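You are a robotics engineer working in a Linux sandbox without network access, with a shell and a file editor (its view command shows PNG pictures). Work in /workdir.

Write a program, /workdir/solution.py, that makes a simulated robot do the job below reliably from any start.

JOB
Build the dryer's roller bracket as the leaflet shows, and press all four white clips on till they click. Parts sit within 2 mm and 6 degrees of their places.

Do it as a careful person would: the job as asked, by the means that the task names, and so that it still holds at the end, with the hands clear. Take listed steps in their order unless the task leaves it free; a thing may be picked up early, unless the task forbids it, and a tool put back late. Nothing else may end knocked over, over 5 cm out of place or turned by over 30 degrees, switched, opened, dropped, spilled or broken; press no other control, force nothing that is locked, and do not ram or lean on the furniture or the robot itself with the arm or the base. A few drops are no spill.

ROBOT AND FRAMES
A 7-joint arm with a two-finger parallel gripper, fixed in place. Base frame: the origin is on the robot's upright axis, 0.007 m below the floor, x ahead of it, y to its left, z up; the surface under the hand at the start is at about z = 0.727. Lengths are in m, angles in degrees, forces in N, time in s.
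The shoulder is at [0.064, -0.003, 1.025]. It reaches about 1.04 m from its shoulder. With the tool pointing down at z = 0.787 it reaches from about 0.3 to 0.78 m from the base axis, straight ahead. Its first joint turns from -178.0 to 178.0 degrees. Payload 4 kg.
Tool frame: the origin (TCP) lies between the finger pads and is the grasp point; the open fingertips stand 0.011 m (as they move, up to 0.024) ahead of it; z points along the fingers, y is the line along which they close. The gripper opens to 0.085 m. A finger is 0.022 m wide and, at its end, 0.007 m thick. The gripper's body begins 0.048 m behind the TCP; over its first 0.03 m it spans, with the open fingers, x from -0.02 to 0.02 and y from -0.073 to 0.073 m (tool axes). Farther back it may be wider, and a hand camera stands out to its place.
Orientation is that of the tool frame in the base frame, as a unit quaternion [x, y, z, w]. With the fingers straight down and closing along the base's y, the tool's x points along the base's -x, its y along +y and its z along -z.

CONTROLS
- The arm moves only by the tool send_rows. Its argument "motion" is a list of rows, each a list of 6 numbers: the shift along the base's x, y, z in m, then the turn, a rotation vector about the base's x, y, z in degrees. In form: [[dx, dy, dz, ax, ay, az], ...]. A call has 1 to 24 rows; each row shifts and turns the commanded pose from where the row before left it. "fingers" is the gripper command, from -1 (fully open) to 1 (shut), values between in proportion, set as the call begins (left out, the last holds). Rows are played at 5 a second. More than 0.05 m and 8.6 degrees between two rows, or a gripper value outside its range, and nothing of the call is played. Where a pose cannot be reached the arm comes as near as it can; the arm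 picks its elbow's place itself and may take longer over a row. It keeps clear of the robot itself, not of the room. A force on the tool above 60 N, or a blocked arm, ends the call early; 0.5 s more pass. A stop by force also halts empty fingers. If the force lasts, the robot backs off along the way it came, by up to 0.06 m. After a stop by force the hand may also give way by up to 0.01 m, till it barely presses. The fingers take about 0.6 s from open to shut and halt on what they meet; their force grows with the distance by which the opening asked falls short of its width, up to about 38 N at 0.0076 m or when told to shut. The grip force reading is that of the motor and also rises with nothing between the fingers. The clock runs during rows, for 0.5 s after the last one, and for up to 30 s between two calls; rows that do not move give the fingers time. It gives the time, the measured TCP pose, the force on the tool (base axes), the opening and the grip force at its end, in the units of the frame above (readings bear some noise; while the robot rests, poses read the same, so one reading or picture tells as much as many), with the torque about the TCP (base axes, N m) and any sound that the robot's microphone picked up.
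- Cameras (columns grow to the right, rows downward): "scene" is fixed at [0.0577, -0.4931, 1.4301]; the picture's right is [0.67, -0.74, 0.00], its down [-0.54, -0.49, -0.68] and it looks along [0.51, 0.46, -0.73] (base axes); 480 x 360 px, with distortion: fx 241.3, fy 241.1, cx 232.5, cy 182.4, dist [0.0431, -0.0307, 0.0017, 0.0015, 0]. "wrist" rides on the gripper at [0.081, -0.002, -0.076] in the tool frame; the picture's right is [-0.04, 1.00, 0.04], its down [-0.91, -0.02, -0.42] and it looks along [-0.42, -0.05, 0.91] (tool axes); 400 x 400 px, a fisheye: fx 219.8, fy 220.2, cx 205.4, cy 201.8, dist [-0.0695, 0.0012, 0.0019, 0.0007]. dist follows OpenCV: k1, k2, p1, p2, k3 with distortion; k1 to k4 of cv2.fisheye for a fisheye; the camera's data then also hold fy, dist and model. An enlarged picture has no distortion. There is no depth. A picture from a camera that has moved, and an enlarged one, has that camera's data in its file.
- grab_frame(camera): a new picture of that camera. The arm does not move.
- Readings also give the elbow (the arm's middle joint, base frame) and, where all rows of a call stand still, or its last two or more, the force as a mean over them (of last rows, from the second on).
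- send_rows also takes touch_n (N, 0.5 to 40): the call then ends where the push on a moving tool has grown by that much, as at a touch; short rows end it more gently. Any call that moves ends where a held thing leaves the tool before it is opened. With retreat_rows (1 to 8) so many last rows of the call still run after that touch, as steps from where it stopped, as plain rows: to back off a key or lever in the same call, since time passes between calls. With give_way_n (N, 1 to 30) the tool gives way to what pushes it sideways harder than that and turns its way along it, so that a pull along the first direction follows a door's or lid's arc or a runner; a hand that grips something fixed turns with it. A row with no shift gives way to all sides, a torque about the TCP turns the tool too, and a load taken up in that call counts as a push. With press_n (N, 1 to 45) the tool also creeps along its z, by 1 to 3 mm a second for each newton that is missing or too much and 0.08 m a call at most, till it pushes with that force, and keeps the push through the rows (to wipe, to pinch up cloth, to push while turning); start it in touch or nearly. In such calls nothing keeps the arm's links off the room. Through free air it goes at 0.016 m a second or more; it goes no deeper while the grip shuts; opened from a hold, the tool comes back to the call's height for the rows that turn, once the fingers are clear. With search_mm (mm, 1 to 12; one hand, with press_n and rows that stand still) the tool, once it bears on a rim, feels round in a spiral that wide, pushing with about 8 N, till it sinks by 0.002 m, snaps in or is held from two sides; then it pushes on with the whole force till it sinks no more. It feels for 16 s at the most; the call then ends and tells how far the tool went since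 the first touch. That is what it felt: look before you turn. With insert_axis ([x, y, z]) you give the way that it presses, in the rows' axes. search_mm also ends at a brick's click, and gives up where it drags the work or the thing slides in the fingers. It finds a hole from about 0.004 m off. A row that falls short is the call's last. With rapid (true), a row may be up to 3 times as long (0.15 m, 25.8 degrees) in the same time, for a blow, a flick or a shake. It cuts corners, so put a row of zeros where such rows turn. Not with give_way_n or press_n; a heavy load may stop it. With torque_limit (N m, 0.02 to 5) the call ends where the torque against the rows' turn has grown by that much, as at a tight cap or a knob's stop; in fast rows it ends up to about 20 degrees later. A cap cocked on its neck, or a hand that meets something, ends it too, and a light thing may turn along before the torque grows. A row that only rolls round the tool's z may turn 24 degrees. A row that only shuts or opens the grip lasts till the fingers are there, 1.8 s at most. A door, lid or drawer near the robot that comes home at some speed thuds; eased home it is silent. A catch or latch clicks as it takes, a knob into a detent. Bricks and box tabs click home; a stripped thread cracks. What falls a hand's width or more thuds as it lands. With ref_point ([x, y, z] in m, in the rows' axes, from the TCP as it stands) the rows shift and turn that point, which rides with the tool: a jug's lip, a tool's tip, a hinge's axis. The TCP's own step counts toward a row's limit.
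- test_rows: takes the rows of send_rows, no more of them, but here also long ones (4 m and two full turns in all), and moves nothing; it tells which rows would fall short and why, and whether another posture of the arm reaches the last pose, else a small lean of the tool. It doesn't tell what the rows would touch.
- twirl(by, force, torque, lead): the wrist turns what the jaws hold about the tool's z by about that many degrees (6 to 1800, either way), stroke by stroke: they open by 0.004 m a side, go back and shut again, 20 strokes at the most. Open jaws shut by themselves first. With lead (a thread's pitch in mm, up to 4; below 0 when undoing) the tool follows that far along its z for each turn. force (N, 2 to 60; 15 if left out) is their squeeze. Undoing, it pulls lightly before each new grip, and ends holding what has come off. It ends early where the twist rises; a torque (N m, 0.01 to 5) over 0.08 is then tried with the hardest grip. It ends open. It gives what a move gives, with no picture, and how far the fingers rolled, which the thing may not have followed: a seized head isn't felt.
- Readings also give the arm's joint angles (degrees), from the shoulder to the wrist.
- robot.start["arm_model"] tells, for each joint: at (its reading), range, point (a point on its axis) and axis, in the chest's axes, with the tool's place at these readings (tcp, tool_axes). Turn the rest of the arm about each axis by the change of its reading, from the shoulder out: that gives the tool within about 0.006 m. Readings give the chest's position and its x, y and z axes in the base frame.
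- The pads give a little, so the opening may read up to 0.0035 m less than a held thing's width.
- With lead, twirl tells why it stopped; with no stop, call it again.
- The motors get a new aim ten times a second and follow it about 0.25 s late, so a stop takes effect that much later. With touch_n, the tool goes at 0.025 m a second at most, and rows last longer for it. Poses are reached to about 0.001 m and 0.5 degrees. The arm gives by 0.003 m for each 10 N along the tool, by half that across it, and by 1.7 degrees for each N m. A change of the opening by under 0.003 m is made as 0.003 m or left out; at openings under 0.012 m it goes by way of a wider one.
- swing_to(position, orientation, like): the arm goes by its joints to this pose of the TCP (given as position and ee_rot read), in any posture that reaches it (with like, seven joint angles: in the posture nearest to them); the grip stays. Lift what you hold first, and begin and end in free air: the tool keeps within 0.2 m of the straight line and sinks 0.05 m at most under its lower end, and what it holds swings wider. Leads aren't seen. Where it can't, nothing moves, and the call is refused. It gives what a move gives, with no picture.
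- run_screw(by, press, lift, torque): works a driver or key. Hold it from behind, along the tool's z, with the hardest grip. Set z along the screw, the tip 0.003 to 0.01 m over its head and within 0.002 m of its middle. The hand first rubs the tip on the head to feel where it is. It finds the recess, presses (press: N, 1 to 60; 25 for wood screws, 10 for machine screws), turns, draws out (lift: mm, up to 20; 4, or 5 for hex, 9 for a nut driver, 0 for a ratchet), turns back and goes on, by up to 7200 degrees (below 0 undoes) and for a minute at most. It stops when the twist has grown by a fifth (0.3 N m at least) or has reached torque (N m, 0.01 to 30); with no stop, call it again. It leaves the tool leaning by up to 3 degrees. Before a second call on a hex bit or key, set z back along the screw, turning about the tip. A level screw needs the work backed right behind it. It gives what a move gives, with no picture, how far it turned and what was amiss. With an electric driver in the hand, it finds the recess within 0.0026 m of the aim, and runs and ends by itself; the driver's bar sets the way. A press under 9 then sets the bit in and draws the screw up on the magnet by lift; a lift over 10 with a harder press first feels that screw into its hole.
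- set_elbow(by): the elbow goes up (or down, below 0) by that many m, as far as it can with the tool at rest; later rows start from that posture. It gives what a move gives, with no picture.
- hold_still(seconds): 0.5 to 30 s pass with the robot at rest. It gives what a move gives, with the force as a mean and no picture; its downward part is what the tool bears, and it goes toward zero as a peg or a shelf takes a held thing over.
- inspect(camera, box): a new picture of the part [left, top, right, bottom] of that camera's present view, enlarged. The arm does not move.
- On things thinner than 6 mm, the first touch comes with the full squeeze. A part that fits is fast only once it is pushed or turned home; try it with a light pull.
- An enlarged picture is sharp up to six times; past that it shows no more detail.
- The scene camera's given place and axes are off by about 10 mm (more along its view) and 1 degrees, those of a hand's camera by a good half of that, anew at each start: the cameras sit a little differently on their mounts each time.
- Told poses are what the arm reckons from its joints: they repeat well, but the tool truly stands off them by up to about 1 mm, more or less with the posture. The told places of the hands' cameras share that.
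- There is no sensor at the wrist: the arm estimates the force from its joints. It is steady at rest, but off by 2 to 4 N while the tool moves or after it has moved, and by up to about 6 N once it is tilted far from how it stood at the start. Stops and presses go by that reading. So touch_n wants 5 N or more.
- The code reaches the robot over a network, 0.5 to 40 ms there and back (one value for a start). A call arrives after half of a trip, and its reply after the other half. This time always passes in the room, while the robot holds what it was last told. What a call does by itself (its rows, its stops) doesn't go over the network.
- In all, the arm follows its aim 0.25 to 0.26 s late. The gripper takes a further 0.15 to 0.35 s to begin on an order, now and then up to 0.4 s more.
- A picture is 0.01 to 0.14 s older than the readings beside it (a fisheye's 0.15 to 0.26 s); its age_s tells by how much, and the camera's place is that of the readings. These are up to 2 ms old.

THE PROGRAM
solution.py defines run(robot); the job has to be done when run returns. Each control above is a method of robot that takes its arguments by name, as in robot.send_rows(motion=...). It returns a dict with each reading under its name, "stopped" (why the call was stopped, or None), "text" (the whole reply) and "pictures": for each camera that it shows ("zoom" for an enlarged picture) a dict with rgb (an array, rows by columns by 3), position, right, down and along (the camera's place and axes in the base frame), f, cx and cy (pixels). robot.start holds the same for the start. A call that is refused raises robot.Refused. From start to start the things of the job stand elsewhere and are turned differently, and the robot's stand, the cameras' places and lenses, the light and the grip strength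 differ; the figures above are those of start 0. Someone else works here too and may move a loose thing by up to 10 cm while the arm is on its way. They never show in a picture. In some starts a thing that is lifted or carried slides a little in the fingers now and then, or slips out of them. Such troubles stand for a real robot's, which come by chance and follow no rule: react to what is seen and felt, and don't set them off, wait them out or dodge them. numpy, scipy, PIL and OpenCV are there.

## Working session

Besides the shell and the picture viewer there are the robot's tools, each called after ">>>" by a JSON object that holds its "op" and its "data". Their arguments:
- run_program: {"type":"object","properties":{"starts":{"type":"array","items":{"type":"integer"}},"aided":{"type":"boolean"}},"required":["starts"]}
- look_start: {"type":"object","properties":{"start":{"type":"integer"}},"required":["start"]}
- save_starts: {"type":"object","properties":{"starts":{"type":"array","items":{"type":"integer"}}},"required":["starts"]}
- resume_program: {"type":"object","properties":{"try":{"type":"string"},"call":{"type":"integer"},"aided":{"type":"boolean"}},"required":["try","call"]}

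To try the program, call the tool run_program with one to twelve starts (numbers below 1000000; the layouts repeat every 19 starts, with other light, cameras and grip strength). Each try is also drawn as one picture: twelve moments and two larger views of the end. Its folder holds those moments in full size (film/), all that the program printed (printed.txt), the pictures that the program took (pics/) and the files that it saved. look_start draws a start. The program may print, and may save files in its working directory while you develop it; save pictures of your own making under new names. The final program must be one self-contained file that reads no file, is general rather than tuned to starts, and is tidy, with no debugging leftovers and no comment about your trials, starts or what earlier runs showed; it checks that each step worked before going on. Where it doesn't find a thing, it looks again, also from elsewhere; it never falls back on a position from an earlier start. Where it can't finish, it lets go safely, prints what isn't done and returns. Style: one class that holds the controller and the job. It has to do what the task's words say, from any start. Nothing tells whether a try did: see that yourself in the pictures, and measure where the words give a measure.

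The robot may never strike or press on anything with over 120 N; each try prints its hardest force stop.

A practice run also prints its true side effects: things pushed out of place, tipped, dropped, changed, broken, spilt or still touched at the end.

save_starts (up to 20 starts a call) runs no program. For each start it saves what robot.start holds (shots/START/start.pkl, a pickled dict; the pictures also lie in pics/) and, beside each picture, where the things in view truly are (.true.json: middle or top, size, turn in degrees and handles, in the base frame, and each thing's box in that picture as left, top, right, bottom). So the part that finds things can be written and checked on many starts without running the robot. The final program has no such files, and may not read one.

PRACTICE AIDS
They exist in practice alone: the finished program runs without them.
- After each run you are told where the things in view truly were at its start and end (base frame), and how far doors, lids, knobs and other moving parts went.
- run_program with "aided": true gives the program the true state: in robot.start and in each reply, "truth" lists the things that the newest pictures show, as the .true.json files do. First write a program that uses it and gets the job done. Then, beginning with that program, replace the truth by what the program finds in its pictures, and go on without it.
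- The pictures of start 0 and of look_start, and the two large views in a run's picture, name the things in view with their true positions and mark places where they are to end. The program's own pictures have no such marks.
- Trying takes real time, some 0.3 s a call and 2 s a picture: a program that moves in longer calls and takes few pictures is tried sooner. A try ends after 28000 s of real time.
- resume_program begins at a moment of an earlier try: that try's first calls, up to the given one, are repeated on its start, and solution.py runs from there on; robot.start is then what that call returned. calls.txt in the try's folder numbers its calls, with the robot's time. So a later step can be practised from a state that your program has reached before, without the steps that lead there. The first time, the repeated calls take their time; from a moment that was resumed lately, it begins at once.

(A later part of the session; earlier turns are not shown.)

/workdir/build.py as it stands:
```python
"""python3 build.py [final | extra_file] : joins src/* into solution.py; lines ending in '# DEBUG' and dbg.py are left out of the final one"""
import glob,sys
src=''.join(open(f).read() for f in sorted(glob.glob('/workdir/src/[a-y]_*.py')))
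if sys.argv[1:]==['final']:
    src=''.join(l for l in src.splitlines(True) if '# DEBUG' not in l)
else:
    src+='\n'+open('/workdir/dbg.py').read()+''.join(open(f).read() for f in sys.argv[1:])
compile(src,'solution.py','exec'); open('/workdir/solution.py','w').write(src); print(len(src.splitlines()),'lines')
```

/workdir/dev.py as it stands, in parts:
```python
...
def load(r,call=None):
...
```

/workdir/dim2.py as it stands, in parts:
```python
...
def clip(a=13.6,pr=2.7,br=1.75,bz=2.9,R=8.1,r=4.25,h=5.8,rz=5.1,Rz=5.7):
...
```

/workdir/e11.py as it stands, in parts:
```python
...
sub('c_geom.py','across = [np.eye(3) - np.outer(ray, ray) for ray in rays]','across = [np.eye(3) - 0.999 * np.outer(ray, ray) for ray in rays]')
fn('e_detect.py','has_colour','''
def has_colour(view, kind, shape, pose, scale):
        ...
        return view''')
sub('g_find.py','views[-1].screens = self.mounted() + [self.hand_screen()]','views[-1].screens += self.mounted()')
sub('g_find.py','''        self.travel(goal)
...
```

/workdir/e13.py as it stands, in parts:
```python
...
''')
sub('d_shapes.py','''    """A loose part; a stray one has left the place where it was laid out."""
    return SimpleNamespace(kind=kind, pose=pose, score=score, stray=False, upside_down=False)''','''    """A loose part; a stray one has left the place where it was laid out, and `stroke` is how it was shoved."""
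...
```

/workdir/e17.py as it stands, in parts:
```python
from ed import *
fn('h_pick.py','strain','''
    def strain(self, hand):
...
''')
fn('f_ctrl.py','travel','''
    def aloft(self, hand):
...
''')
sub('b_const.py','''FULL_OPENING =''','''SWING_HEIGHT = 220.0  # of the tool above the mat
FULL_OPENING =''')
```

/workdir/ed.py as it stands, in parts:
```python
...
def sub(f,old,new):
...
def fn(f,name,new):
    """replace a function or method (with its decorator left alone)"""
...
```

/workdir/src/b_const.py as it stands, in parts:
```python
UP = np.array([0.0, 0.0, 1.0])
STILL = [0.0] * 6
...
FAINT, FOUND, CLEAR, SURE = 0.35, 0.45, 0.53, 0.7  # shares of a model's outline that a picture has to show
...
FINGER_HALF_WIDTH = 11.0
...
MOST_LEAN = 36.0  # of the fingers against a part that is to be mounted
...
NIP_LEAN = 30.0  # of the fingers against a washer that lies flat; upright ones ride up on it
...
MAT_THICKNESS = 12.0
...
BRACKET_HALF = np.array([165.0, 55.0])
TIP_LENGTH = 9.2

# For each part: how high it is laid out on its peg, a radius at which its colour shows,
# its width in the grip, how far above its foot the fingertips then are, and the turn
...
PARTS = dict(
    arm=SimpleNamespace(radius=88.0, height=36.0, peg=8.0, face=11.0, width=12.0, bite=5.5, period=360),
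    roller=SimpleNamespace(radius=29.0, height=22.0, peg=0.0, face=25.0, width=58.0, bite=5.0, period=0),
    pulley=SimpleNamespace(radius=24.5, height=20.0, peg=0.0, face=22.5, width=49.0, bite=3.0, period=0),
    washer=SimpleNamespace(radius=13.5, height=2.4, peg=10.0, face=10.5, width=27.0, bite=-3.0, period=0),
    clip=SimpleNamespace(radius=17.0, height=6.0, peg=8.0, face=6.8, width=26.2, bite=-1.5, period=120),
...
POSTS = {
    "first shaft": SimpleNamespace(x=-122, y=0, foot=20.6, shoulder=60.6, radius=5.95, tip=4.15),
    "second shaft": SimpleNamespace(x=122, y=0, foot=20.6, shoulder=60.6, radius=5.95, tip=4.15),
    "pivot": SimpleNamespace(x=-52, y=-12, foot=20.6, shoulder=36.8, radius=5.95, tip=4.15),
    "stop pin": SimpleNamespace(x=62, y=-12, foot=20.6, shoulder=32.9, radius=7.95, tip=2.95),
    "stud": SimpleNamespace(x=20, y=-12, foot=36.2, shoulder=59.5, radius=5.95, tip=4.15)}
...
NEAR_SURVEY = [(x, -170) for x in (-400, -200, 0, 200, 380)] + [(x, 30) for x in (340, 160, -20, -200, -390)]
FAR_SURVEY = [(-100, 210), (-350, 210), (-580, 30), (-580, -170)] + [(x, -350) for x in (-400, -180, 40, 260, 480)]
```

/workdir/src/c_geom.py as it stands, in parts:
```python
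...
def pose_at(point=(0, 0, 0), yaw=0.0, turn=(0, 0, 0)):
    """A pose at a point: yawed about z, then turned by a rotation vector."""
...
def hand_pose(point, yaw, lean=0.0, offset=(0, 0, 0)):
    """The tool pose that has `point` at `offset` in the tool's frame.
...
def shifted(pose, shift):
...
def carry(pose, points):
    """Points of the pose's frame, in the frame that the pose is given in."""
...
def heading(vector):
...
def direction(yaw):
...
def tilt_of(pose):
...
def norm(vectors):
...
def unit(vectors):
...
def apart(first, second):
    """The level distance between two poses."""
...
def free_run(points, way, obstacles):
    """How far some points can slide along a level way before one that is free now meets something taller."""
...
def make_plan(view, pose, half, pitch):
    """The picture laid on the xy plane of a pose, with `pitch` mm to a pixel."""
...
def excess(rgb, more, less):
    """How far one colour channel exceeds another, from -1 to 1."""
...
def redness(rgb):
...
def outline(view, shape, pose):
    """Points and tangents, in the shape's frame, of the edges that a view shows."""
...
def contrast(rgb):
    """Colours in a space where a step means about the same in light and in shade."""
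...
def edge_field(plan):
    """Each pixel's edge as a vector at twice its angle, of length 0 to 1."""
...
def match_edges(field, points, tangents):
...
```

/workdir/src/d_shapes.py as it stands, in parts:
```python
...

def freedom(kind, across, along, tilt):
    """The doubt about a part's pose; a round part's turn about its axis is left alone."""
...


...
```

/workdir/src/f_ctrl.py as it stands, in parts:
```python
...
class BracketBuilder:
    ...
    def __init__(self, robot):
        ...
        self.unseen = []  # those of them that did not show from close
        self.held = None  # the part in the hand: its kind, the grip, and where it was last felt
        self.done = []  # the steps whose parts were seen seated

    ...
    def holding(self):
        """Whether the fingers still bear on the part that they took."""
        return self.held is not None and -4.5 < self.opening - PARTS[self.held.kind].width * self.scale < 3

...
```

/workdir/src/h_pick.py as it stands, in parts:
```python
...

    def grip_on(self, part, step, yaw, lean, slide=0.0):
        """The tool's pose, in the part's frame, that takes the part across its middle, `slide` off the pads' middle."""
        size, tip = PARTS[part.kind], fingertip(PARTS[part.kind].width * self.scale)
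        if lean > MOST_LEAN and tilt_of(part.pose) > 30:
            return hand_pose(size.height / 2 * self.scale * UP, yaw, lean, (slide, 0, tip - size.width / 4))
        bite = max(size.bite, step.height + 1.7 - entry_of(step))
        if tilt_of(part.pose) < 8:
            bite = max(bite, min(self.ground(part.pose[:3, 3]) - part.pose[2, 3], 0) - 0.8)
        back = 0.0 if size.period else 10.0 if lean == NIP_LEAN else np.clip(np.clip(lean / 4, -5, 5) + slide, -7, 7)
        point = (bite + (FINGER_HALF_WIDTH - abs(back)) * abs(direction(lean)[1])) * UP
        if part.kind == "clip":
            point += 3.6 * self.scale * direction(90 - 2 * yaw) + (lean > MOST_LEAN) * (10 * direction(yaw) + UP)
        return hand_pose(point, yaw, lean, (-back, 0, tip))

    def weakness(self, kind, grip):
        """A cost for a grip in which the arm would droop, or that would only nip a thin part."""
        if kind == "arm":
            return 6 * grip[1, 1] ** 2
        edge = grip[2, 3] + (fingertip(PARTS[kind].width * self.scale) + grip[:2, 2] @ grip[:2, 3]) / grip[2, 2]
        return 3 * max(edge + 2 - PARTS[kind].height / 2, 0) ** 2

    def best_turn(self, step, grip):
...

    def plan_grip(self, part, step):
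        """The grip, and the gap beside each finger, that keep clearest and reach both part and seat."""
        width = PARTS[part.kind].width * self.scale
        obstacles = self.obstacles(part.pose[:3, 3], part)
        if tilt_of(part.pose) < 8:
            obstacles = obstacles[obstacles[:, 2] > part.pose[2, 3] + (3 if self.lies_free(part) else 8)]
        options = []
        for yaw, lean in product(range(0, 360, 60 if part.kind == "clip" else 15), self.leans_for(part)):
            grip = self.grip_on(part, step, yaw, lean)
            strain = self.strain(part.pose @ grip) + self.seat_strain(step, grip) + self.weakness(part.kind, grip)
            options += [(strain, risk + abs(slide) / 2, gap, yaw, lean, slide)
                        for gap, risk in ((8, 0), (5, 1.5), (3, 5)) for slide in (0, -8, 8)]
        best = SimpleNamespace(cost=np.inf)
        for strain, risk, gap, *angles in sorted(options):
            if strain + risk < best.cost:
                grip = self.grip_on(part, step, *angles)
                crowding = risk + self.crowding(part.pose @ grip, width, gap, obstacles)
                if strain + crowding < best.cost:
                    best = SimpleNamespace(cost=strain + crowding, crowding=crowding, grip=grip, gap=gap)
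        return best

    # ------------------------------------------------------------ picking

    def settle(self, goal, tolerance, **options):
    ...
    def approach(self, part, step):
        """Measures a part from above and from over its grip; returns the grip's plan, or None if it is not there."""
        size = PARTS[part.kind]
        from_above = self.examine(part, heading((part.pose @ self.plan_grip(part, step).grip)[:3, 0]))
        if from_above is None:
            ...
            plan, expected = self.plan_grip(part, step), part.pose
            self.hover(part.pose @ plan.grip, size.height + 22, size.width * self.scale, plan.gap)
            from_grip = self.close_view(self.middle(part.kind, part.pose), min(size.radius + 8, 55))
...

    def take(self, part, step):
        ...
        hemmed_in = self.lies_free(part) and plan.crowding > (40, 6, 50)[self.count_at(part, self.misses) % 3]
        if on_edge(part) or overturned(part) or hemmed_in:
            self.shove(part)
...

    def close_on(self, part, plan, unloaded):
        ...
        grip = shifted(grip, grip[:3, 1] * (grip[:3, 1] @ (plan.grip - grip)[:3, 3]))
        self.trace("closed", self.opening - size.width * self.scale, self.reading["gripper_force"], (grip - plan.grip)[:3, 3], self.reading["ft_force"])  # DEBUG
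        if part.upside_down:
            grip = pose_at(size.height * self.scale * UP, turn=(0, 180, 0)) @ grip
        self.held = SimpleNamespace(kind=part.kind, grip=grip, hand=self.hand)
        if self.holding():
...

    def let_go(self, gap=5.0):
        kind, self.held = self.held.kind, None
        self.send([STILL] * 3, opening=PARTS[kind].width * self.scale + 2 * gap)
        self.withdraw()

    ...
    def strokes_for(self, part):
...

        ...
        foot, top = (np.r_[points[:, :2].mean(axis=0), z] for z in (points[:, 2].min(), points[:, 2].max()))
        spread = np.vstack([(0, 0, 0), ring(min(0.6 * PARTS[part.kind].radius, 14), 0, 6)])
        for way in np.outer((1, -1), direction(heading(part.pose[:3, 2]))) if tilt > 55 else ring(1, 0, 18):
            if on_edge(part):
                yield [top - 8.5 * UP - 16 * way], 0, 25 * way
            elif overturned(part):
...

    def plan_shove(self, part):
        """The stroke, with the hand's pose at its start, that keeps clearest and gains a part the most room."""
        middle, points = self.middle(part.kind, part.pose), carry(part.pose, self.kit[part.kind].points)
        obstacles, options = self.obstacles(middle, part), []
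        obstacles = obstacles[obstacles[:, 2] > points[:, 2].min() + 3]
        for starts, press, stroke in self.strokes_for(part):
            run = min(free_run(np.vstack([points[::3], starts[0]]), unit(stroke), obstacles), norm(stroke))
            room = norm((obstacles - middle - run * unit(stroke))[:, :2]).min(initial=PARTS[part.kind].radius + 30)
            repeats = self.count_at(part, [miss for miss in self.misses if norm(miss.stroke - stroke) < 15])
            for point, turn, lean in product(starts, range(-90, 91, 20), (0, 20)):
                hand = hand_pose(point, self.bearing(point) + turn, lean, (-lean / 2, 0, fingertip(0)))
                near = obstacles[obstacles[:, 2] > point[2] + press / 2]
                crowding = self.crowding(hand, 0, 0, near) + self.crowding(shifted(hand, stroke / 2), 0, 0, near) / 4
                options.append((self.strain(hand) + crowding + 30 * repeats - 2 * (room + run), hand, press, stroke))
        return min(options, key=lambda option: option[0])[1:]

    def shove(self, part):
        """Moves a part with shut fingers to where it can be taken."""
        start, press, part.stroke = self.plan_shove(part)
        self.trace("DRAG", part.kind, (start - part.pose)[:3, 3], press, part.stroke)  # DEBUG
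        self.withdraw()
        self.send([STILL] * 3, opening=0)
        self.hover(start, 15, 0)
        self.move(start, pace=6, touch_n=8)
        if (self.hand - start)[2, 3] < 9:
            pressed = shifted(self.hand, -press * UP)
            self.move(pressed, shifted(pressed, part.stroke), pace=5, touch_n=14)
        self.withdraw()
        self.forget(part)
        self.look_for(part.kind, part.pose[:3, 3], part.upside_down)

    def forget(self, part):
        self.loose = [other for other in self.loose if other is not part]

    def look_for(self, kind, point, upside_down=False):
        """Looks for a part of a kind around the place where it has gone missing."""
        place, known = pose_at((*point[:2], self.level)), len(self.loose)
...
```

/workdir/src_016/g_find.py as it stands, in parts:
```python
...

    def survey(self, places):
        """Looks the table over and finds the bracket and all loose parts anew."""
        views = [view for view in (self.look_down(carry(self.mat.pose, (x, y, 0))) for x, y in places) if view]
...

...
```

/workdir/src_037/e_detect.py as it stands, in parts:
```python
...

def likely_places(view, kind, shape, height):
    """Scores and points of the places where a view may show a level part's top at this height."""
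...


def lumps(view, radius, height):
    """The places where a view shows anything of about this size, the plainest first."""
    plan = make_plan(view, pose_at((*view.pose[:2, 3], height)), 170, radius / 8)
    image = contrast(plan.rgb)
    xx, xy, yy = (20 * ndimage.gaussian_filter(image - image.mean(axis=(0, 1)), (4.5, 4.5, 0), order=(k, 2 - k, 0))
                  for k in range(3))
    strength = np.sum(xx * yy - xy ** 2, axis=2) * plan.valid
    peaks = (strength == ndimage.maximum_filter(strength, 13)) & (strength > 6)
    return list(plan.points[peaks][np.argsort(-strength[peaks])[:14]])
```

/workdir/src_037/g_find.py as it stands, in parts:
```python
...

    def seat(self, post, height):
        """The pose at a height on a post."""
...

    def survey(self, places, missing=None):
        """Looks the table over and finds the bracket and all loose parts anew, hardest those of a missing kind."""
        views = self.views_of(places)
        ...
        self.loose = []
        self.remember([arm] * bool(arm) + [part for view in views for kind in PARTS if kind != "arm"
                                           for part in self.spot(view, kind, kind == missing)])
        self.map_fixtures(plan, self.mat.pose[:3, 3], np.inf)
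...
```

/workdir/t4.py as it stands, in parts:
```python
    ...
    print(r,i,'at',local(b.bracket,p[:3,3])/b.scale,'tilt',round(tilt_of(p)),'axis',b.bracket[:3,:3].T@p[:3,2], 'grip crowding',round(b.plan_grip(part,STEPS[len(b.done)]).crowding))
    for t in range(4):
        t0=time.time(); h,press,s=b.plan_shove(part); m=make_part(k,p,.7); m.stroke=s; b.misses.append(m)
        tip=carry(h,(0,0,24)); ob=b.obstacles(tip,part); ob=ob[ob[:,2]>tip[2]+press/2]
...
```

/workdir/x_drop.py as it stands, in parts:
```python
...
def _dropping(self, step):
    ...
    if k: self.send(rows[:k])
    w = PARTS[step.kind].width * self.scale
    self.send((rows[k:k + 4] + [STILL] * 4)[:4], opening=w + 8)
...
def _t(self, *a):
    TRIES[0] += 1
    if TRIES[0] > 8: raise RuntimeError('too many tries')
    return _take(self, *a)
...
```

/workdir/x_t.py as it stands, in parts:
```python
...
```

```bash
cd /workdir && cat > e18.py <<'EOF'
from ed import *
# knob grips
sub('d_shapes.py','''def freedom(''','''def by_knobs(kind, yaw):
    """Whether fingers at this yaw take a clip by two knobs rather than by a knob and the side across from it."""
    return kind == "clip" and yaw % 60 != 0


def width_at(kind, yaw):
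    return KNOB_SPAN if by_knobs(kind, yaw) else PARTS[kind].width


def freedom(''')
sub('b_const.py','''TIP_LENGTH = 9.2
''','''TIP_LENGTH = 9.2
KNOB_SPAN = 30.0
''')
fn('h_pick.py','grip_on','''
    def grip_on(self, part, step, yaw, lean, slide=0.0):
        """The tool's pose, in the part's frame, that takes the part `slide` off the middle of the pads."""
        size, tip = PARTS[part.kind], fingertip(width_at(part.kind, yaw) * self.scale)
        knobs, waist = by_knobs(part.kind, yaw), size.height / 2 * self.scale * UP
        point = (7.05 if knobs else 3.6 * (part.kind == "clip")) * self.scale * direction(90 - 2 * yaw)
        if knobs and tilt_of(part.pose) > 8:
            return hand_pose(point + waist, yaw, lean, (slide, 0, tip - 2.2))
        if lean > MOST_LEAN and tilt_of(part.pose) > 30:
            return hand_pose(waist, yaw, lean, (slide, 0, tip - size.width / 4))
        bite = max(size.bite, step.height + 1.7 - entry_of(step))
        if tilt_of(part.pose) < 8:
            bite = max(bite, min(self.ground(part.pose[:3, 3]) - part.pose[2, 3], 0) - 0.8)
        back = 10.0 if lean == NIP_LEAN else np.clip(np.clip(lean / 4, -5, 5) + slide, -7, 7)
        if size.period and not knobs:
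            back = 0.0
        point += (bite + (FINGER_HALF_WIDTH - abs(back)) * abs(direction(lean)[1])) * UP
        if lean > MOST_LEAN:
            point += 10 * direction(yaw) + UP
        return hand_pose(point, yaw, lean, (-back, 0, tip))
''')
fn('h_pick.py','plan_grip','''
    def plan_grip(self, part, step):
        """The grip, and the gap beside each finger, that keep clearest and reach both part and seat."""
        obstacles, foot = self.obstacles(part.pose[:3, 3], part), self.points_of(part)[:, 2].min()
        if tilt_of(part.pose) < 8:
            obstacles = obstacles[obstacles[:, 2] > part.pose[2, 3] + (3 if self.lies_free(part) else 8)]
        obstacles[obstacles[:, 2] < foot + 2, 2] -= 1.5  # the fingertips may graze what the part rests on
        options = []
        for yaw, lean in product(range(0, 360, 30 if part.kind == "clip" else 15), self.leans_for(part)):
            grip = self.grip_on(part, step, yaw, lean)
            strain = (self.strain(part.pose @ grip) + self.seat_strain(step, grip)
                      + self.weakness(part.kind, grip) + 5 * by_knobs(part.kind, yaw))
            options += [(strain, risk + abs(slide) / 2, gap, yaw, lean, slide)
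                        for gap, risk in ((8, 0), (5, 1.5), (3, 5)) for slide in (0, -8, 8)]
        best = SimpleNamespace(cost=np.inf)
        for strain, risk, gap, yaw, lean, slide in sorted(options):
            if strain + risk < best.cost:
                grip, width = self.grip_on(part, step, yaw, lean, slide), width_at(part.kind, yaw) * self.scale
                crowding = risk + self.crowding(part.pose @ grip, width, gap, obstacles)
                if strain + crowding < best.cost:
                    best = SimpleNamespace(cost=strain + crowding, crowding=crowding, grip=grip, width=width, gap=gap)
        return best
''')
sub('g_find.py','''    def seat(self''','''    def points_of(self, part):
        return carry(part.pose, self.kit[part.kind].points)

    def seat(self''')
import re,glob
for f in glob.glob('src/[g-i]_*.py'):
    s=open(f).read(); s=re.sub(r'(?<!return )carry\(part\.pose, self\.kit\[part\.kind\]\.points\)','self.points_of(part)',s); open(f,'w').write(s)
sub('h_pick.py','size.height + 22, size.width * self.scale, plan.gap)','size.height + 22, plan.width, plan.gap)')
sub('h_pick.py','''        size = PARTS[part.kind]
        self.send([STILL] * 4, opening=max(size.width * self.scale - 10, 0))''','''        self.send([STILL] * 4, opening=max(plan.width - 10, 0))''')
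sub('h_pick.py','self.opening - size.width * self.scale, self.reading','self.opening - plan.width, self.reading')
sub('h_pick.py','pose_at(size.height * self.scale * UP, turn=(0, 180, 0))','pose_at(PARTS[part.kind].height * self.scale * UP, turn=(0, 180, 0))')
sub('h_pick.py','grip=grip, hand=self.hand)','grip=grip, width=plan.width, hand=self.hand)')
sub('h_pick.py','''        kind, self.held = self.held.kind, None
        self.send([STILL] * 3, opening=PARTS[kind].width * self.scale + 2 * gap)''','''        width, self.held = self.held.width, None
        self.send([STILL] * 3, opening=width + 2 * gap)''')
sub('f_ctrl.py','self.opening - PARTS[self.held.kind].width * self.scale < 3','self.opening - self.held.width < 3')
sub('f_ctrl.py','its kind, the grip, and where','its kind, the grip, its width and where')
sub('h_pick.py','''        if on_edge(part) or overturned(part) or hemmed_in:''','''        if hemmed_in or overturned(part) or (on_edge(part) and part.kind == "washer"):''')
# shoves
sub('h_pick.py','''np.vstack([(0, 0, 0), ring(min(0.6 * PARTS[part.kind].radius, 14), 0, 6)])''','''np.vstack([(0, 0, 0), ring(min(0.9 * PARTS[part.kind].radius, 16), 0, 12)])''')
sub('h_pick.py','yield [top - 8.5 * UP - 16 * way]','yield [top - 6 * UP - 16 * way]')
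fn('h_pick.py','plan_shove','''
    def plan_shove(self, part):
        """The stroke, with the hand's pose at its start, that keeps clearest and gains a part the most room."""
        middle, points = self.middle(part.kind, part.pose), self.points_of(part)
        obstacles, options = self.obstacles(middle, part), []
        obstacles = obstacles[obstacles[:, 2] > points[:, 2].min() + 3]
        for starts, press, stroke in self.strokes_for(part):
            run = min(free_run(np.vstack([points[::3], starts[0]]), unit(stroke), obstacles), norm(stroke))
            room = norm((obstacles - middle - run * unit(stroke))[:, :2]).min(initial=PARTS[part.kind].radius + 30)
            repeats = self.count_at(part, [miss for miss in self.misses if norm(miss.stroke - stroke) < 15])
            options += [(30 * repeats - 2 * (room + run) + norm(start - starts[0]) / 5, start, press, stroke)
                        for start in starts]
        best = SimpleNamespace(cost=np.inf)
        for (cost, start, press, stroke), turn, lean in product(sorted(options, key=lambda option: option[0]),
                                                                range(-90, 91, 20), (0, 20)):
            if cost < best.cost:
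                hand = hand_pose(start, self.bearing(start) + turn, lean, (-lean / 2, 0, fingertip(0)))
                near = obstacles[obstacles[:, 2] > start[2] + press / 2]
                cost += (self.strain(hand) + self.crowding(hand, 0, 0, near)
                         + self.crowding(shifted(hand, stroke / 2), 0, 0, near) / 4)
                if cost < best.cost:
                    best = SimpleNamespace(cost=cost, hand=hand, press=press, stroke=stroke)
        return best
''')
fn('h_pick.py','shove','''
    def shove(self, part):
        """Moves a part with shut fingers to where it can be taken, and finds it there."""
        plan = self.plan_shove(part)
        self.trace("DRAG", part.kind, (plan.hand - part.pose)[:3, 3], plan.press, plan.stroke)  # DEBUG
        self.withdraw()
        self.send([STILL] * 3, opening=0)
        self.hover(plan.hand, 15, 0)
        self.move(plan.hand, pace=6, touch_n=8)
        if (self.hand - plan.hand)[2, 3] < 9:
            pressed = shifted(self.hand, -plan.press * UP)
            self.move(pressed, shifted(pressed, plan.stroke), pace=5, touch_n=14)
        self.withdraw()
        self.forget(part)
        part.stroke = plan.stroke
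        moved = make_part(part.kind, shifted(part.pose, plan.stroke / 2), part.score, True, part.upside_down)
        if self.examine(moved, heading(self.aim[:3, 0])) and moved.score > CLEAR:
            self.remember([moved])
        self.look_for(part.kind, moved.pose[:3, 3], part.upside_down, self.is_loose(moved))
''')
EOF
sed -n '/def map_fixtures/,/def find_bracket/p' src/g_find.py >/dev/null; echo ok
```

```text
ok
```

```bash
cd /workdir && python3 - <<'EOF'
s=open('e18.py').read()
a=s.index("        moved = make_part(part.kind"); 
s=s[:a]+'''        self.look_for(part.kind, self.middle(part.kind, part.pose) + plan.stroke / 2, part.upside_down)
\'\'\')
'''
open('e18.py','w').write(s)
EOF
python3 e18.py && cat > e19.py <<'EOF'
from ed import *
fn('e_detect.py','likely_places','''
def peaks_of(plan, scores, spacing, least):
    """Scores and points of the peaks in a plan, the highest first."""
    peaks = (scores == ndimage.maximum_filter(scores, spacing)) & (scores > least)
    return sorted(zip(scores[peaks], plan.points[peaks]), key=lambda peak: -peak[0])


def likely_places(view, kind, shape, height, tipped=False):
    """Scores and points of the places where a view may show a part's top at this height."""
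    plan = make_plan(view, pose_at((*view.pose[:2, 3], height)), 170, 0.8)
    field, far_below, scores = edge_field(plan), plan.points[plan.valid].mean(axis=0) - 1000 * UP, 0.0
    for pose in stances(kind, 1, tipped):
        if tilt_of(pose) < 80:
            points, tangents = outline(view, shape, shifted(pose, far_below))
            scores = np.maximum(scores, match_edges(field, carry(pose, points) / plan.pitch, tangents @ pose[:3, :3].T))
    if kind == "bushing":
        warmth = ndimage.median_filter(excess(plan.rgb, 0, 2) * (redness(plan.rgb) < 0.22), 3).clip(0.1)
        glow = ndimage.gaussian_filter(ndimage.white_tophat(warmth, 31) * plan.valid, 6)
        scores = np.maximum(scores * (glow > 0.02), (8 * glow).clip(0, 0.5) + glow)
    return peaks_of(plan, scores, 25, 0.2)[:4] if tipped else peaks_of(plan, scores, 25, 0.33)


def white_spots(view, height):
    """Scores and points of the places where a view shows something thin and whiter than its surroundings."""
    plan = make_plan(view, pose_at((*view.pose[:2, 3], height)), 170, 0.8)
    white = ndimage.white_tophat(np.log(plan.rgb.min(axis=2) + 10.0), 21) * plan.valid
    return peaks_of(plan, ndimage.gaussian_filter(white, 6) - ndimage.gaussian_filter(white, 13), 25, 0.01)[:6]
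''')
fn('e_detect.py','lumps','''
def lumps(view, radius, height):
    """Scores and points of the places where a view shows anything of about this size."""
    plan = make_plan(view, pose_at((*view.pose[:2, 3], height)), 170, radius / 8)
    image = contrast(plan.rgb)
    xx, xy, yy = (20 * ndimage.gaussian_filter(image - image.mean(axis=(0, 1)), (4.5, 4.5, 0), order=(k, 2 - k, 0))
                  for k in range(3))
    return peaks_of(plan, np.sum(xx * yy - xy ** 2, axis=2) * plan.valid, 13, 6)[:14]


def spaced(points):
    """The points that lie well apart from all earlier ones."""
    return [point for index, point in enumerate(points)
            if all(norm((point - other)[:2]) > 10 for other in points[:index])]
''')
fn('g_find.py','spot','''
    def level_places(self, view, kind, floors):
        """The places where a view may show a level part at one of some heights above the mat, the likeliest first."""
        tops = self.level + (np.array(floors) + PARTS[kind].height) * self.scale
        peaks = [peak for top in tops for peak in likely_places(view, kind, self.kit[kind], top)]
        return [point for _, point in sorted(peaks, key=lambda peak: -peak[0])]

    def stray_places(self, view, kind):
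        """The places where a view may show a part that lies in any way."""
        size = PARTS[kind]
        height = self.level + size.radius
        peaks = likely_places(view, kind, self.kit[kind], height, tipped=True)
        if kind == "clip":
            peaks += white_spots(view, height)
        floors = size.peg, -MAT_THICKNESS, POSTS["pivot"].shoulder, POSTS["stud"].shoulder
        return self.level_places(view, kind, floors) + [point for _, point in peaks + lumps(view, size.radius, height)]

    def spot(self, view, kind):
        """The parts of a kind that lie on their pegs, the mat or the table in a view from above."""
        margin = 0.7 * PARTS[kind].radius
        found = [self.identify(view, kind, point, 12)
                 for point in spaced(self.level_places(view, kind, (PARTS[kind].peg, -MAT_THICKNESS)))
                 if shows(view, point, margin) and not self.scenery(point)]
        return [part for part in found if part and shows(view, self.middle(kind, part.pose), margin)]
''')
fn('g_find.py','remember','''
    def is_new(self, part):
        return not (self.is_mounted(part) or any(self.covers(other.kind, other.pose, part) for other in self.loose))

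    def remember(self, parts):
        """Adds those parts to the loose ones that are neither known nor mounted."""
        for part in sorted(filter(None, parts), key=lambda part: (part.kind != "arm", -part.score)):
            if self.is_new(part):
                self.loose.append(part)
''')
sub('g_find.py','''    def survey(self, places, missing=None):
        """Looks the table over and finds the bracket and all loose parts anew, hardest those of a missing kind."""''','''    def survey(self, places):
        """Looks the table over and finds the bracket and the loose parts anew."""''')
sub('g_find.py','''        self.remember([arm] * bool(arm) + [part for view in views for kind in PARTS if kind != "arm"
                                           for part in self.spot(view, kind, kind == missing)])''','''        self.remember([arm] + [part for view in views for kind in PARTS if kind != "arm"
                               for part in self.spot(view, kind)])''')
fn('h_pick.py','look_for','''
    def strays_in(self, view, kind, point):
        """The parts in the present view, from enlarged pictures of a point and of the likely places round it."""
        if kind == "arm":
            return [self.identify(view, kind, point, 130)]
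        radius, found = PARTS[kind].radius, []
        for place in spaced([np.r_[point[:2], self.ground(point)]] + self.stray_places(view, kind)):
            if self.is_new(make_part(kind, pose_at(place), 0.0)) and not self.scenery(place):
                part = self.identify(self.close_view(place, 2 * radius + 8), kind, place, max(radius, 15))
                self.mark(kind, part, "zoom") if part else None  # DEBUG
                found.append(part)
                if part and part.score > SURE and self.is_new(part):
                    break
        return found

    def look_for(self, kind, point, upside_down=False):
        """Looks for a part of a kind around the place where it has gone missing."""
        place, known = pose_at((*point[:2], self.level)), len(self.loose)
        view = self.look_down(place[:3, 3])
        if view is None:
            return
        self.remember(self.strays_in(view, kind, place[:3, 3]))
        self.map_fixtures(make_plan(view, place, 125, 1.0), place[:3, 3], 120)
        for part in self.loose[known:]:
            part.stray = True
            part.upside_down = upside_down and apart(part.pose, place) < 35
        self.mark(kind, self.loose[known] if self.loose[known:] else None, "found", None, 0)  # DEBUG
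        self.trace("candidates", *[p.score for p in self.loose[known:]])  # DEBUG
''')
fn('h_pick.py','choose','''
    def search(self, kind):
        """Looks ever harder and wider for a part, and pauses before each further look."""
        for places in (NEAR_SURVEY, NEAR_SURVEY + FAR_SURVEY):
            yield
            self.survey(places)
            for x, y in reversed(places):
                yield
                self.look_for(kind, carry(self.mat.pose, (x, y, 0)))
        yield

    def choose(self, kind):
        """The most promising loose part of a kind, strays first; searches the table if none is known."""
        for _ in self.search(kind):
            parts = [part for part in self.loose if part.kind == kind and self.promise(part) > FOUND]
            if parts:
                return max(parts, key=lambda part: (part.stray, self.promise(part)))
        raise RuntimeError(f"no loose {kind} was found")
''')
EOF
python3 e19.py && sed -i 's/h,press,s=b.plan_shove(part)/q=b.plan_shove(part); h,press,s=q.hand,q.press,q.stroke/; s/range(4)/range(2)/; s/.grip crowding.,round(b.plan_grip(part,STEPS\[len(b.done)\]).crowding))/(g:=b.plan_grip(part,STEPS[len(b.done)])).cost,g.crowding,g.width,g.gap,180-tilt_of(g.grip),180-tilt_of(p@g.grip))/' t4.py && python3 t4.py; ls summ.py lst.py; sed -n 1,30p det2.py
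```

```text
037_start216 132 at [ 87.13 -16.75  19.85] tilt 0 axis [0. 0. 1.] 141.98050896024355 122.8649771311434 28.41206577956172 3 4.999999999999915 4.999999999999773
   tip [ 82.56 -32.25  22.16] yaw 48 lean 0 5 stroke [  1.56 -24.95   0.  ] crowd 2 0.9
   tip [ 90.95 -46.63  21.44] yaw 47 lean 0 0 stroke [-12.    27.49   0.  ] crowd 0 0.7
037_start18 146 at [-96.75 -64.35   7.14] tilt 49 axis [-0.37 -0.66  0.66] 111.6757305875731 63.06423680604738 28.927033423292766 3 45.0 3.8583859334317196
   tip [-124.75  -81.17    1.26] yaw 158 lean 0 0 stroke [29.24  6.73  0.  ] crowd 0 5.9
   tip [-97.94 -66.48  20.16] yaw 95 lean 0 5 stroke [ -7.33 -23.9    0.  ] crowd 0 0.5
037_start239 119 at [-68.55  33.38  26.81] tilt 35 axis [ 0.29 -0.49  0.82] 59.30198534302493 48.93563397973427 25.362660747765744 5 19.99999999999997 19.95867169951245
   tip [-36.46  28.27  22.71] yaw -177 lean 0 0 stroke [-29.64  -4.61   0.  ] crowd 0 1.0
   tip [-67.59  31.79  37.78] yaw -119 lean 0 5 stroke [ 21.39 -12.93   0.  ] crowd 0 0.2
037_start239 127 at [-73.18  25.56  21.17] tilt 0 axis [0. 0. 1.] 66.44530601536037 60.975052713821945 29.041214596678333 3 4.999999999999915 4.999999999999915
   tip [-73.18  25.56  23.56] yaw -140 lean 0 5 stroke [24.53 -4.84  0.  ] crowd 0 0.2
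   tip [-49.76  29.2   22.72] yaw -178 lean 0 0 stroke [-29.64  -4.61   0.  ] crowd 0 0.6
037_start239 133 at [-87.62  26.86  20.84] tilt 0 axis [0. 0. 1.] 89.44055079892023 88.5455059479392 25.362660747765744 3 4.999999999999773 4.999999999999602
   tip [-72.88  21.15  23.22] yaw -80 lean 0 5 stroke [24.53 -4.84  0.  ] crowd 0 0.9
   tip [-59.75  19.67  22.39] yaw -98 lean 0 0 stroke [-25.67  15.52   0.  ] crowd 0 1.8
lst.py
summ.py
from dev import *
from multiprocessing import Pool
cv2.setNumThreads(1)
runs=['runs/008_start1']+sorted(glob.glob('runs/009_*'))
def one(r):
    L=pickle.load(open(r+'/log.pkl','rb')); b=offline(L); s=b.scale
    V=[make_view(e['pic'],L['mount']) for e in L['log'] if e['tag']=='run' and 'thing' not in e and e['pic']['f']>300]
    O=[make_view(e['pic'],L['mount']) for e in L['log'] if e['tag']=='overview'][-1]
    pl=[make_plan(mosaic(V,b.mat.pose[:3,3],520,1.5),b.mat.pose,430,1.)]
    blue=np.any([p.valid&(excess(p.rgb,2,0)>.09) for p in pl],0); pl[0].valid[:]=True
    m=max(blobs(pl[0],ndimage.binary_opening(blue,iterations=2)),key=lambda x:x.area)
    st=L['truth'][0]['size'][0]/.33
    out=f"{r[14:]} mat {m.length/st:.1f} {m.width/st:.1f} d{apart(m.pose,b.mat.pose):.0f} {wrap(heading(m.pose[:3,0])-heading(b.mat.pose[:3,0]),180):.1f}"
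    for k,z,half in (('bracket',0,(0,0,35)),('arm',8,(-17,0,18))):
        t0=time.time()
        O=mosaic(V,b.mat.pose[:3,3]+(19 if k=='bracket' else 11.5)*s*UP,520,1.5); ms=search_shape(O,b.kit[k],[pose_at(b.mat.pose[:3,3]+z*s*UP,y)@pose_at((-half[0]*s,0,0)) for y in np.arange(0,180 if k=='bracket' else 360,1 if k=='bracket' else 2)],380,2.)
        fits=[]
        for mm in ms[:3]:
            for f in (0,180):
                P=mm.pose@pose_at((half[0]*s,0,0),f)@pose_at((-half[0]*s,0,0))
                fits.append(fit_shape(V,b.kit[k],P,(3,3,1,.3,.3,2),(2.5,2,1.2,.7,.5)))
        f=max(fits,key=lambda f:f.score); t=[t for t in L['truth'] if t['name'].endswith(k)][0]
        out+=f" | {k} {ms[0].score:.2f} "+' '.join(f"{x.score*100:.0f}" for x in fits)+f" err {np.round(carry(f.pose,np.array(half)*s)-np.array(t['centre'])*1000,1)} {wrap(heading(f.pose[:3,0])-t['yaw']):.1f} {time.time()-t0:.0f}s"
    return out
with Pool(2) as P: print('\n'.join(P.map(one,runs)))
```

```bash
cd /workdir && cat > t8.py <<'EOF'
exec(open("dev.py").read())
for r in ('036_start301','036_start304','036_start307'):
    L,b,V=load(r,50); b.loose=[]; b.done=[]; t=time.time()
    views=[V(i) for i,e in enumerate(L['log'][:26]) if e['tag']=='look_down'][:10]
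    b.remember([p for v in views for k in PARTS if k!='arm' for p in b.spot(v,k)])
    print(*[f"{p.kind[0]}{p.score * 100:.0f}" for p in b.loose],round(time.time()-t)); os.system(f'grep -m1 loose runs/{r}/log.txt')
from t6 import CASES
for r,r0,call,i,xy in CASES:
    _,b,_=load(r0,call); L,_,V=load(r); t=time.time(); P=[p for p in spaced(b.stray_places(V(i),'clip')) if b.is_new(make_part('clip',pose_at(p),0)) and not b.scenery(p)]
    print(len(P),[(k,round(float(norm(p[:2]-xy)))) for k,p in enumerate(P) if norm(p[:2]-xy)<17],round(time.time()-t))
EOF
python3 t8.py; sed -i 's/w = PARTS\[step.kind\].width \* self.scale/w = self.held.width/; s/TRIES\[0\] > 8/TRIES[0] > 9/' x_drop.py; echo "TIMES = dict(clip=1)" > x_t.py; python3 build.py x_drop.py x_t.py; python3 -m pyflakes solution.py 2>&1 | head; nproc
```

```text
[46 82s p19] loose a83 p97 r94 w93 w92 w92 r90 w90 w89 b89 b85 b81 c73 c70 c69 c68
[48 80s p20] loose a74 w96 p95 w93 w93 b91 r90 w86 b82 w81 r80 b78 c72 c71 c70 c68 w47
[48 83s p20] loose a75 p99 b97 b95 w94 w94 w93 r93 w92 r92 w90 c79 b77 c75 c74 c73
p97 r94 w93 w92 w92 r90 w90 w89 b89 b85 b81 c73 c70 c69 c68 b66 101
w96 p95 w93 w93 b91 r90 w86 b82 w81 r80 b78 c72 c71 c70 c68 b64 72
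p99 b97 b95 w94 w94 w93 r93 w92 r92 w90 c79 b77 c75 c74 c73 34
18 [(1, 2)] 3
18 [(0, 2)] 2
18 [(3, 2)] 2
18 [(3, 14)] 2
16 [(0, 3)] 2
12 [(0, 7)] 2
1802 lines
python3.13: No module named pyflakes
2
```

>>> {"op": "run_program", "data": {"starts": [17,18,205,216,239,256]}}

```text
start 17: the program ran to its end; ended at 1029 s after 660 calls; force stops 0; side effects: none; picture: runs/041_start17/film.png
truly, at the start (base frame, m): dryer roller bracket middle [0.717, 0.06, 0.766], turned 89.0 degrees; bronze bushing middle [0.578, 0.34, 0.739], turned 32.0 degrees; red fiber washer middle [0.604, 0.314, 0.744], turned -80.0 degrees; black drum roller middle [0.687, 0.528, 0.732], turned 106.0 degrees; red fiber washer middle [0.61, 0.374, 0.744], turned 85.0 degrees; bronze bushing middle [0.57, 0.085, 0.739], turned -177.0 degrees; red fiber washer middle [0.571, -0.082, 0.744], turned -88.0 degrees; black drum roller middle [0.635, -0.231, 0.743], turned 31.0 degrees; red fiber washer middle [0.564, -0.141, 0.744], turned -93.0 degrees; bronze bushing middle [0.463, 0.434, 0.727], turned -123.0 degrees; idler arm middle [0.602, 0.126, 0.758], turned -86.0 degrees; red fiber washer middle [0.597, 0.247, 0.744], turned -123.0 degrees; yellow idler pulley middle [0.499, 0.245, 0.731], turned 62.0 degrees; white retaining clip middle [0.673, 0.367, 0.743], turned -80.0 degrees; white retaining clip middle [0.631, -0.145, 0.743], turned -93.0 degrees; white retaining clip middle [0.611, 0.438, 0.743], turned -97.0 degrees
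truly, at the end (base frame, m): dryer roller bracket middle [0.718, 0.06, 0.766], turned 89.0 degrees; red fiber washer middle [0.72, 0.175, 0.789], turned -96.0 degrees; black drum roller middle [0.72, 0.175, 0.777], turned 75.0 degrees; red fiber washer middle [0.715, -0.055, 0.789], turned -75.0 degrees; black drum roller middle [0.716, -0.056, 0.777], turned 105.0 degrees; idler arm middle [0.729, 0.063, 0.781], turned 89.0 degrees; yellow idler pulley middle [0.729, 0.078, 0.78], turned 48.0 degrees; white retaining clip middle [0.731, 0.082, 0.793], turned -31.0 degrees; white retaining clip middle [0.718, -0.052, 0.793], turned -31.0 degrees; white retaining clip middle [0.73, 0.008, 0.771], turned -151.0 degrees; white retaining clip middle [0.721, 0.178, 0.793], turned -30.0 degrees; dryer parts board middle [0.696, 0.107, 0.735], turned -95.0 degrees; white guest towel middle [1.128, 0.162, 0.86], its own corners [[1.128, 0.278, 0.746], [1.106, 0.061, 0.74], [1.13, 0.046, 0.775], [1.152, 0.262, 0.769]], 11% lying open
built 1026

start 18: the program ran to its end; ended at 1501 s after 902 calls; force stops 0; side effects: none; picture: runs/041_start18/film.png
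truly, at the start (base frame, m): dryer roller bracket middle [0.71, 0.033, 0.764], turned -93.0 degrees; bronze bushing middle [0.515, 0.222, 0.736], turned 36.0 degrees; red fiber washer middle [0.545, 0.262, 0.741], turned 61.0 degrees; black drum roller middle [0.573, 0.479, 0.729], turned 114.0 degrees; red fiber washer middle [0.544, 0.323, 0.741], turned 90.0 degrees; bronze bushing middle [0.452, 0.09, 0.724], turned 153.0 degrees; red fiber washer middle [0.54, -0.144, 0.741], turned 103.0 degrees; black drum roller middle [0.466, -0.214, 0.729], turned 33.0 degrees; red fiber washer middle [0.541, -0.205, 0.741], turned -87.0 degrees; bronze bushing middle [0.421, 0.197, 0.724], turned -76.0 degrees; idler arm middle [0.563, 0.073, 0.755], turned 86.0 degrees; red fiber washer middle [0.544, 0.194, 0.741], turned -73.0 degrees; yellow idler pulley middle [0.536, -0.067, 0.74], turned 153.0 degrees; white retaining clip middle [0.61, 0.323, 0.74], turned -68.0 degrees; white retaining clip middle [0.606, -0.204, 0.74], turned -93.0 degrees; white retaining clip middle [0.542, 0.389, 0.74], turned -108.0 degrees
truly, at the end (base frame, m): dryer roller bracket middle [0.712, 0.034, 0.764], turned -93.0 degrees; red fiber washer middle [0.706, -0.084, 0.787], turned 33.0 degrees; black drum roller middle [0.718, 0.152, 0.775], turned 50.0 degrees; black drum roller middle [0.706, -0.084, 0.775], turned 63.0 degrees; red fiber washer middle [0.718, 0.152, 0.787], turned -45.0 degrees; idler arm middle [0.7, 0.032, 0.779], turned -93.0 degrees; yellow idler pulley middle [0.699, 0.016, 0.778], turned 163.0 degrees; white retaining clip middle [0.697, 0.013, 0.791], turned 146.0 degrees; white retaining clip middle [0.717, 0.155, 0.792], turned 27.0 degrees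; white retaining clip middle [0.706, 0.085, 0.769], turned -93.0 degrees; white retaining clip middle [0.709, -0.084, 0.792], turned -92.0 degrees; dryer parts board middle [0.654, 0.058, 0.732], turned -90.0 degrees; leaflet middle [0.907, -0.254, 0.851], turned -92.0 degrees; white guest towel middle [1.079, 0.124, 0.84], its own corners [[1.059, 0.172, 0.716], [1.074, -0.014, 0.814], [1.094, 0.031, 0.729], [1.086, 0.25, 0.737]], 17% lying open
built 1499

start 205: the program ran to its end; ended at 1044 s after 653 calls; force stops 0; side effects: none; picture: runs/041_start205/film.png
truly, at the start (base frame, m): dryer roller bracket middle [0.66, 0.017, 0.769], turned -78.0 degrees; bronze bushing middle [0.465, 0.323, 0.728], turned 128.0 degrees; red fiber washer middle [0.532, 0.245, 0.745], turned 85.0 degrees; black drum roller middle [0.62, 0.358, 0.745], turned -97.0 degrees; red fiber washer middle [0.537, 0.309, 0.745], turned -76.0 degrees; bronze bushing middle [0.547, -0.092, 0.74], turned -71.0 degrees; red fiber washer middle [0.504, -0.166, 0.745], turned 57.0 degrees; black drum roller middle [0.559, -0.295, 0.745], turned -30.0 degrees; red fiber washer middle [0.501, -0.228, 0.745], turned -83.0 degrees; bronze bushing middle [0.504, 0.452, 0.728], turned -50.0 degrees; idler arm middle [0.537, 0.022, 0.76], turned 95.0 degrees; red fiber washer middle [0.528, 0.177, 0.745], turned 100.0 degrees; yellow idler pulley middle [0.44, -0.082, 0.732], turned -132.0 degrees; white retaining clip middle [0.604, 0.302, 0.745], turned -98.0 degrees; white retaining clip middle [0.568, -0.232, 0.745], turned -94.0 degrees; white retaining clip middle [0.538, 0.375, 0.745], turned -95.0 degrees
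truly, at the end (base frame, m): dryer roller bracket middle [0.661, 0.017, 0.769], turned -79.0 degrees; red fiber washer middle [0.684, -0.1, 0.792], turned 50.0 degrees; black drum roller middle [0.637, 0.134, 0.78], turned -114.0 degrees; red fiber washer middle [0.637, 0.134, 0.792], turned -91.0 degrees; black drum roller middle [0.685, -0.101, 0.78], turned -4.0 degrees; idler arm middle [0.649, 0.012, 0.785], turned -79.0 degrees; yellow idler pulley middle [0.652, -0.005, 0.783], turned -136.0 degrees; white retaining clip middle [0.656, -0.004, 0.797], turned -78.0 degrees; white retaining clip middle [0.64, 0.135, 0.797], turned -75.0 degrees; white retaining clip middle [0.643, 0.065, 0.774], turned -78.0 degrees; white retaining clip middle [0.682, -0.098, 0.797], turned 41.0 degrees; dryer parts board middle [0.632, 0.033, 0.736], turned -94.0 degrees
built 1042

start 216: the program ran to its end; ended at 350 s after 201 calls; force stops 0; side effects: none; picture: runs/041_start216/film.png
truly, at the start (base frame, m): dryer roller bracket middle [0.756, 0.134, 0.771], turned -74.0 degrees; bronze bushing middle [0.503, 0.36, 0.732], turned 156.0 degrees; red fiber washer middle [0.607, 0.326, 0.749], turned 77.0 degrees; black drum roller middle [0.686, 0.447, 0.748], turned 174.0 degrees; red fiber washer middle [0.605, 0.389, 0.749], turned 107.0 degrees; bronze bushing middle [0.694, -0.035, 0.744], turned -160.0 degrees; red fiber washer middle [0.624, -0.072, 0.749], turned -85.0 degrees; black drum roller middle [0.708, -0.245, 0.748], turned -93.0 degrees; red fiber washer middle [0.625, -0.133, 0.749], turned -86.0 degrees; bronze bushing middle [0.655, 0.545, 0.732], turned 96.0 degrees; idler arm middle [0.626, 0.128, 0.763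], turned 110.0 degrees; red fiber washer middle [0.61, 0.259, 0.749], turned 75.0 degrees; yellow idler pulley middle [0.751, -0.123, 0.747], turned -159.0 degrees; white retaining clip middle [0.67, 0.387, 0.748], turned -88.0 degrees; white retaining clip middle [0.692, -0.128, 0.748], turned -86.0 degrees; white retaining clip middle [0.598, 0.451, 0.748], turned -73.0 degrees
truly, at the end (base frame, m): dryer roller bracket middle [0.756, 0.134, 0.771], turned -74.0 degrees; bronze bushing middle [0.503, 0.36, 0.732], turned 156.0 degrees; black drum roller middle [0.686, 0.447, 0.748], turned 174.0 degrees; red fiber washer middle [0.605, 0.389, 0.749], turned 107.0 degrees; black drum roller middle [0.708, -0.245, 0.748], turned -93.0 degrees; bronze bushing middle [0.728, 0.591, 0.732], turned 95.0 degrees; idler arm middle [0.626, 0.128, 0.763], turned 110.0 degrees; yellow idler pulley middle [0.751, -0.123, 0.747], turned -159.0 degrees; white retaining clip middle [0.598, 0.451, 0.748], turned -73.0 degrees; white retaining clip middle [0.626, -0.197, 0.748], turned -80.0 degrees
0 RuntimeError('too many tries')

start 239: the program ran to its end; ended at 1531 s after 809 calls; force stops 0; side effects: none; picture: runs/041_start239/film.png
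truly, at the start (base frame, m): dryer roller bracket middle [0.699, 0.091, 0.767], turned 111.0 degrees; bronze bushing middle [0.571, 0.341, 0.739], turned -140.0 degrees; red fiber washer middle [0.517, 0.32, 0.744], turned 98.0 degrees; black drum roller middle [0.519, 0.531, 0.738], turned 66.0 degrees; red fiber washer middle [0.511, 0.383, 0.744], turned 110.0 degrees; bronze bushing middle [0.409, 0.125, 0.728], turned -56.0 degrees; red fiber washer middle [0.563, -0.086, 0.744], turned 96.0 degrees; black drum roller middle [0.506, -0.199, 0.732], turned -113.0 degrees; red fiber washer middle [0.57, -0.148, 0.744], turned 95.0 degrees; bronze bushing middle [0.555, 0.282, 0.739], turned -122.0 degrees; idler arm middle [0.564, 0.121, 0.759], turned -84.0 degrees; red fiber washer middle [0.526, 0.251, 0.744], turned -74.0 degrees; yellow idler pulley middle [0.469, 0.041, 0.731], turned 88.0 degrees; white retaining clip middle [0.577, 0.385, 0.744], turned -92.0 degrees; white retaining clip middle [0.636, -0.138, 0.744], turned -83.0 degrees; white retaining clip middle [0.501, 0.445, 0.744], turned -73.0 degrees
truly, at the end (base frame, m): dryer roller bracket middle [0.699, 0.091, 0.767], turned 111.0 degrees; black drum roller middle [0.657, 0.201, 0.778], turned 10.0 degrees; red fiber washer middle [0.742, -0.02, 0.79], turned 94.0 degrees; black drum roller middle [0.743, -0.02, 0.778], turned -107.0 degrees; red fiber washer middle [0.656, 0.201, 0.79], turned 129.0 degrees; idler arm middle [0.708, 0.098, 0.783], turned 111.0 degrees; yellow idler pulley middle [0.702, 0.113, 0.781], turned 81.0 degrees; white retaining clip middle [0.731, 0.046, 0.773], turned -129.0 degrees; white retaining clip middle [0.745, -0.021, 0.795], turned -129.0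 degrees; white retaining clip middle [0.659, 0.199, 0.795], turned -129.0 degrees; white retaining clip middle [0.698, 0.114, 0.798], turned -113.0 degrees; dryer parts board middle [0.651, 0.129, 0.735], turned -84.0 degrees
15 RuntimeError('too many tries')

start 256: the program ran to its end; ended at 3273 s after 1509 calls; force stops 0; side effects: none; picture: runs/041_start256/film.png
truly, at the start (base frame, m): dryer roller bracket middle [0.472, -0.516, 0.764], turned -123.0 degrees; bronze bushing middle [0.519, -0.152, 0.726], turned -141.0 degrees; red fiber washer middle [0.528, -0.275, 0.742], turned 32.0 degrees; black drum roller middle [0.582, -0.086, 0.731], turned 151.0 degrees; red fiber washer middle [0.572, -0.234, 0.742], turned -115.0 degrees; bronze bushing middle [0.248, -0.362, 0.726], turned 131.0 degrees; red fiber washer middle [0.244, -0.545, 0.742], turned -168.0 degrees; black drum roller middle [0.185, -0.668, 0.742], turned -69.0 degrees; red fiber washer middle [0.199, -0.586, 0.742], turned -133.0 degrees; bronze bushing middle [0.699, -0.136, 0.726], turned 29.0 degrees; idler arm middle [0.403, -0.425, 0.756], turned -137.0 degrees; red fiber washer middle [0.481, -0.32, 0.742], turned 62.0 degrees; yellow idler pulley middle [0.3, -0.478, 0.741], turned -169.0 degrees; white retaining clip middle [0.613, -0.282, 0.742], turned -144.0 degrees; white retaining clip middle [0.247, -0.628, 0.742], turned -118.0 degrees; white retaining clip middle [0.615, -0.188, 0.742], turned -128.0 degrees
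truly, at the end (base frame, m): dryer roller bracket middle [0.472, -0.516, 0.764], turned -123.0 degrees; black drum roller middle [0.534, -0.422, 0.775], turned 118.0 degrees; black drum roller middle [0.41, -0.611, 0.775], turned -46.0 degrees; red fiber washer middle [0.41, -0.611, 0.786], turned -122.0 degrees; idler arm middle [0.461, -0.513, 0.779], turned -123.0 degrees; red fiber washer middle [0.534, -0.422, 0.786], turned 43.0 degrees; yellow idler pulley middle [0.452, -0.526, 0.778], turned 155.0 degrees; white retaining clip middle [0.117, -0.456, 0.728], turned -42.0 degrees; white retaining clip middle [0.537, -0.423, 0.792], turned -123.0 degrees; white retaining clip middle [0.26, -0.412, 0.723], turned 97.0 degrees; white retaining clip middle [0.363, -0.088, 0.723], turned -5.0 degrees
12 RuntimeError('no loose clip was found')
```

```bash
cd /workdir; python3 st.py '041_*' | cut -c1-300
```

```text
## 041_start17 16 steps; bus@74:C|E|c cli@569:cX2|cU|c
## 041_start18 16 steps; arm@120:cZU|c cli@397:cX1|cU|cS|cS|c cli@571:cX3ZU|c cli@697:cX0|cU|cS|cS|(90)cS|c
## 041_start205 16 steps; bus@97:EF|c pul@323:H|c
## 041_start216 2 steps; bus@48:H||||||||| :RuntimeError: too many tries
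## 041_start239 17 steps; bus@76:(89)H|c rol@273:(12)c cli@507:cX2F|c cli@583:VFFFcX0|D||D|D|D||C|D|cZ(40)U| :RuntimeError: too many tries
## 041_start256 14 steps; bus@75:cF|c bus@127:Vc arm@172:c|c pul@346:cZU|c cli@452:cX0|cZEF|cPPPPPF|cPP|E|cPPPPPPS|cPPPPPPPPS|cPPF|VFFFFFFFFFFVFFFFFFFFFFFFFFFFF :RuntimeError: no loose clip was found
```

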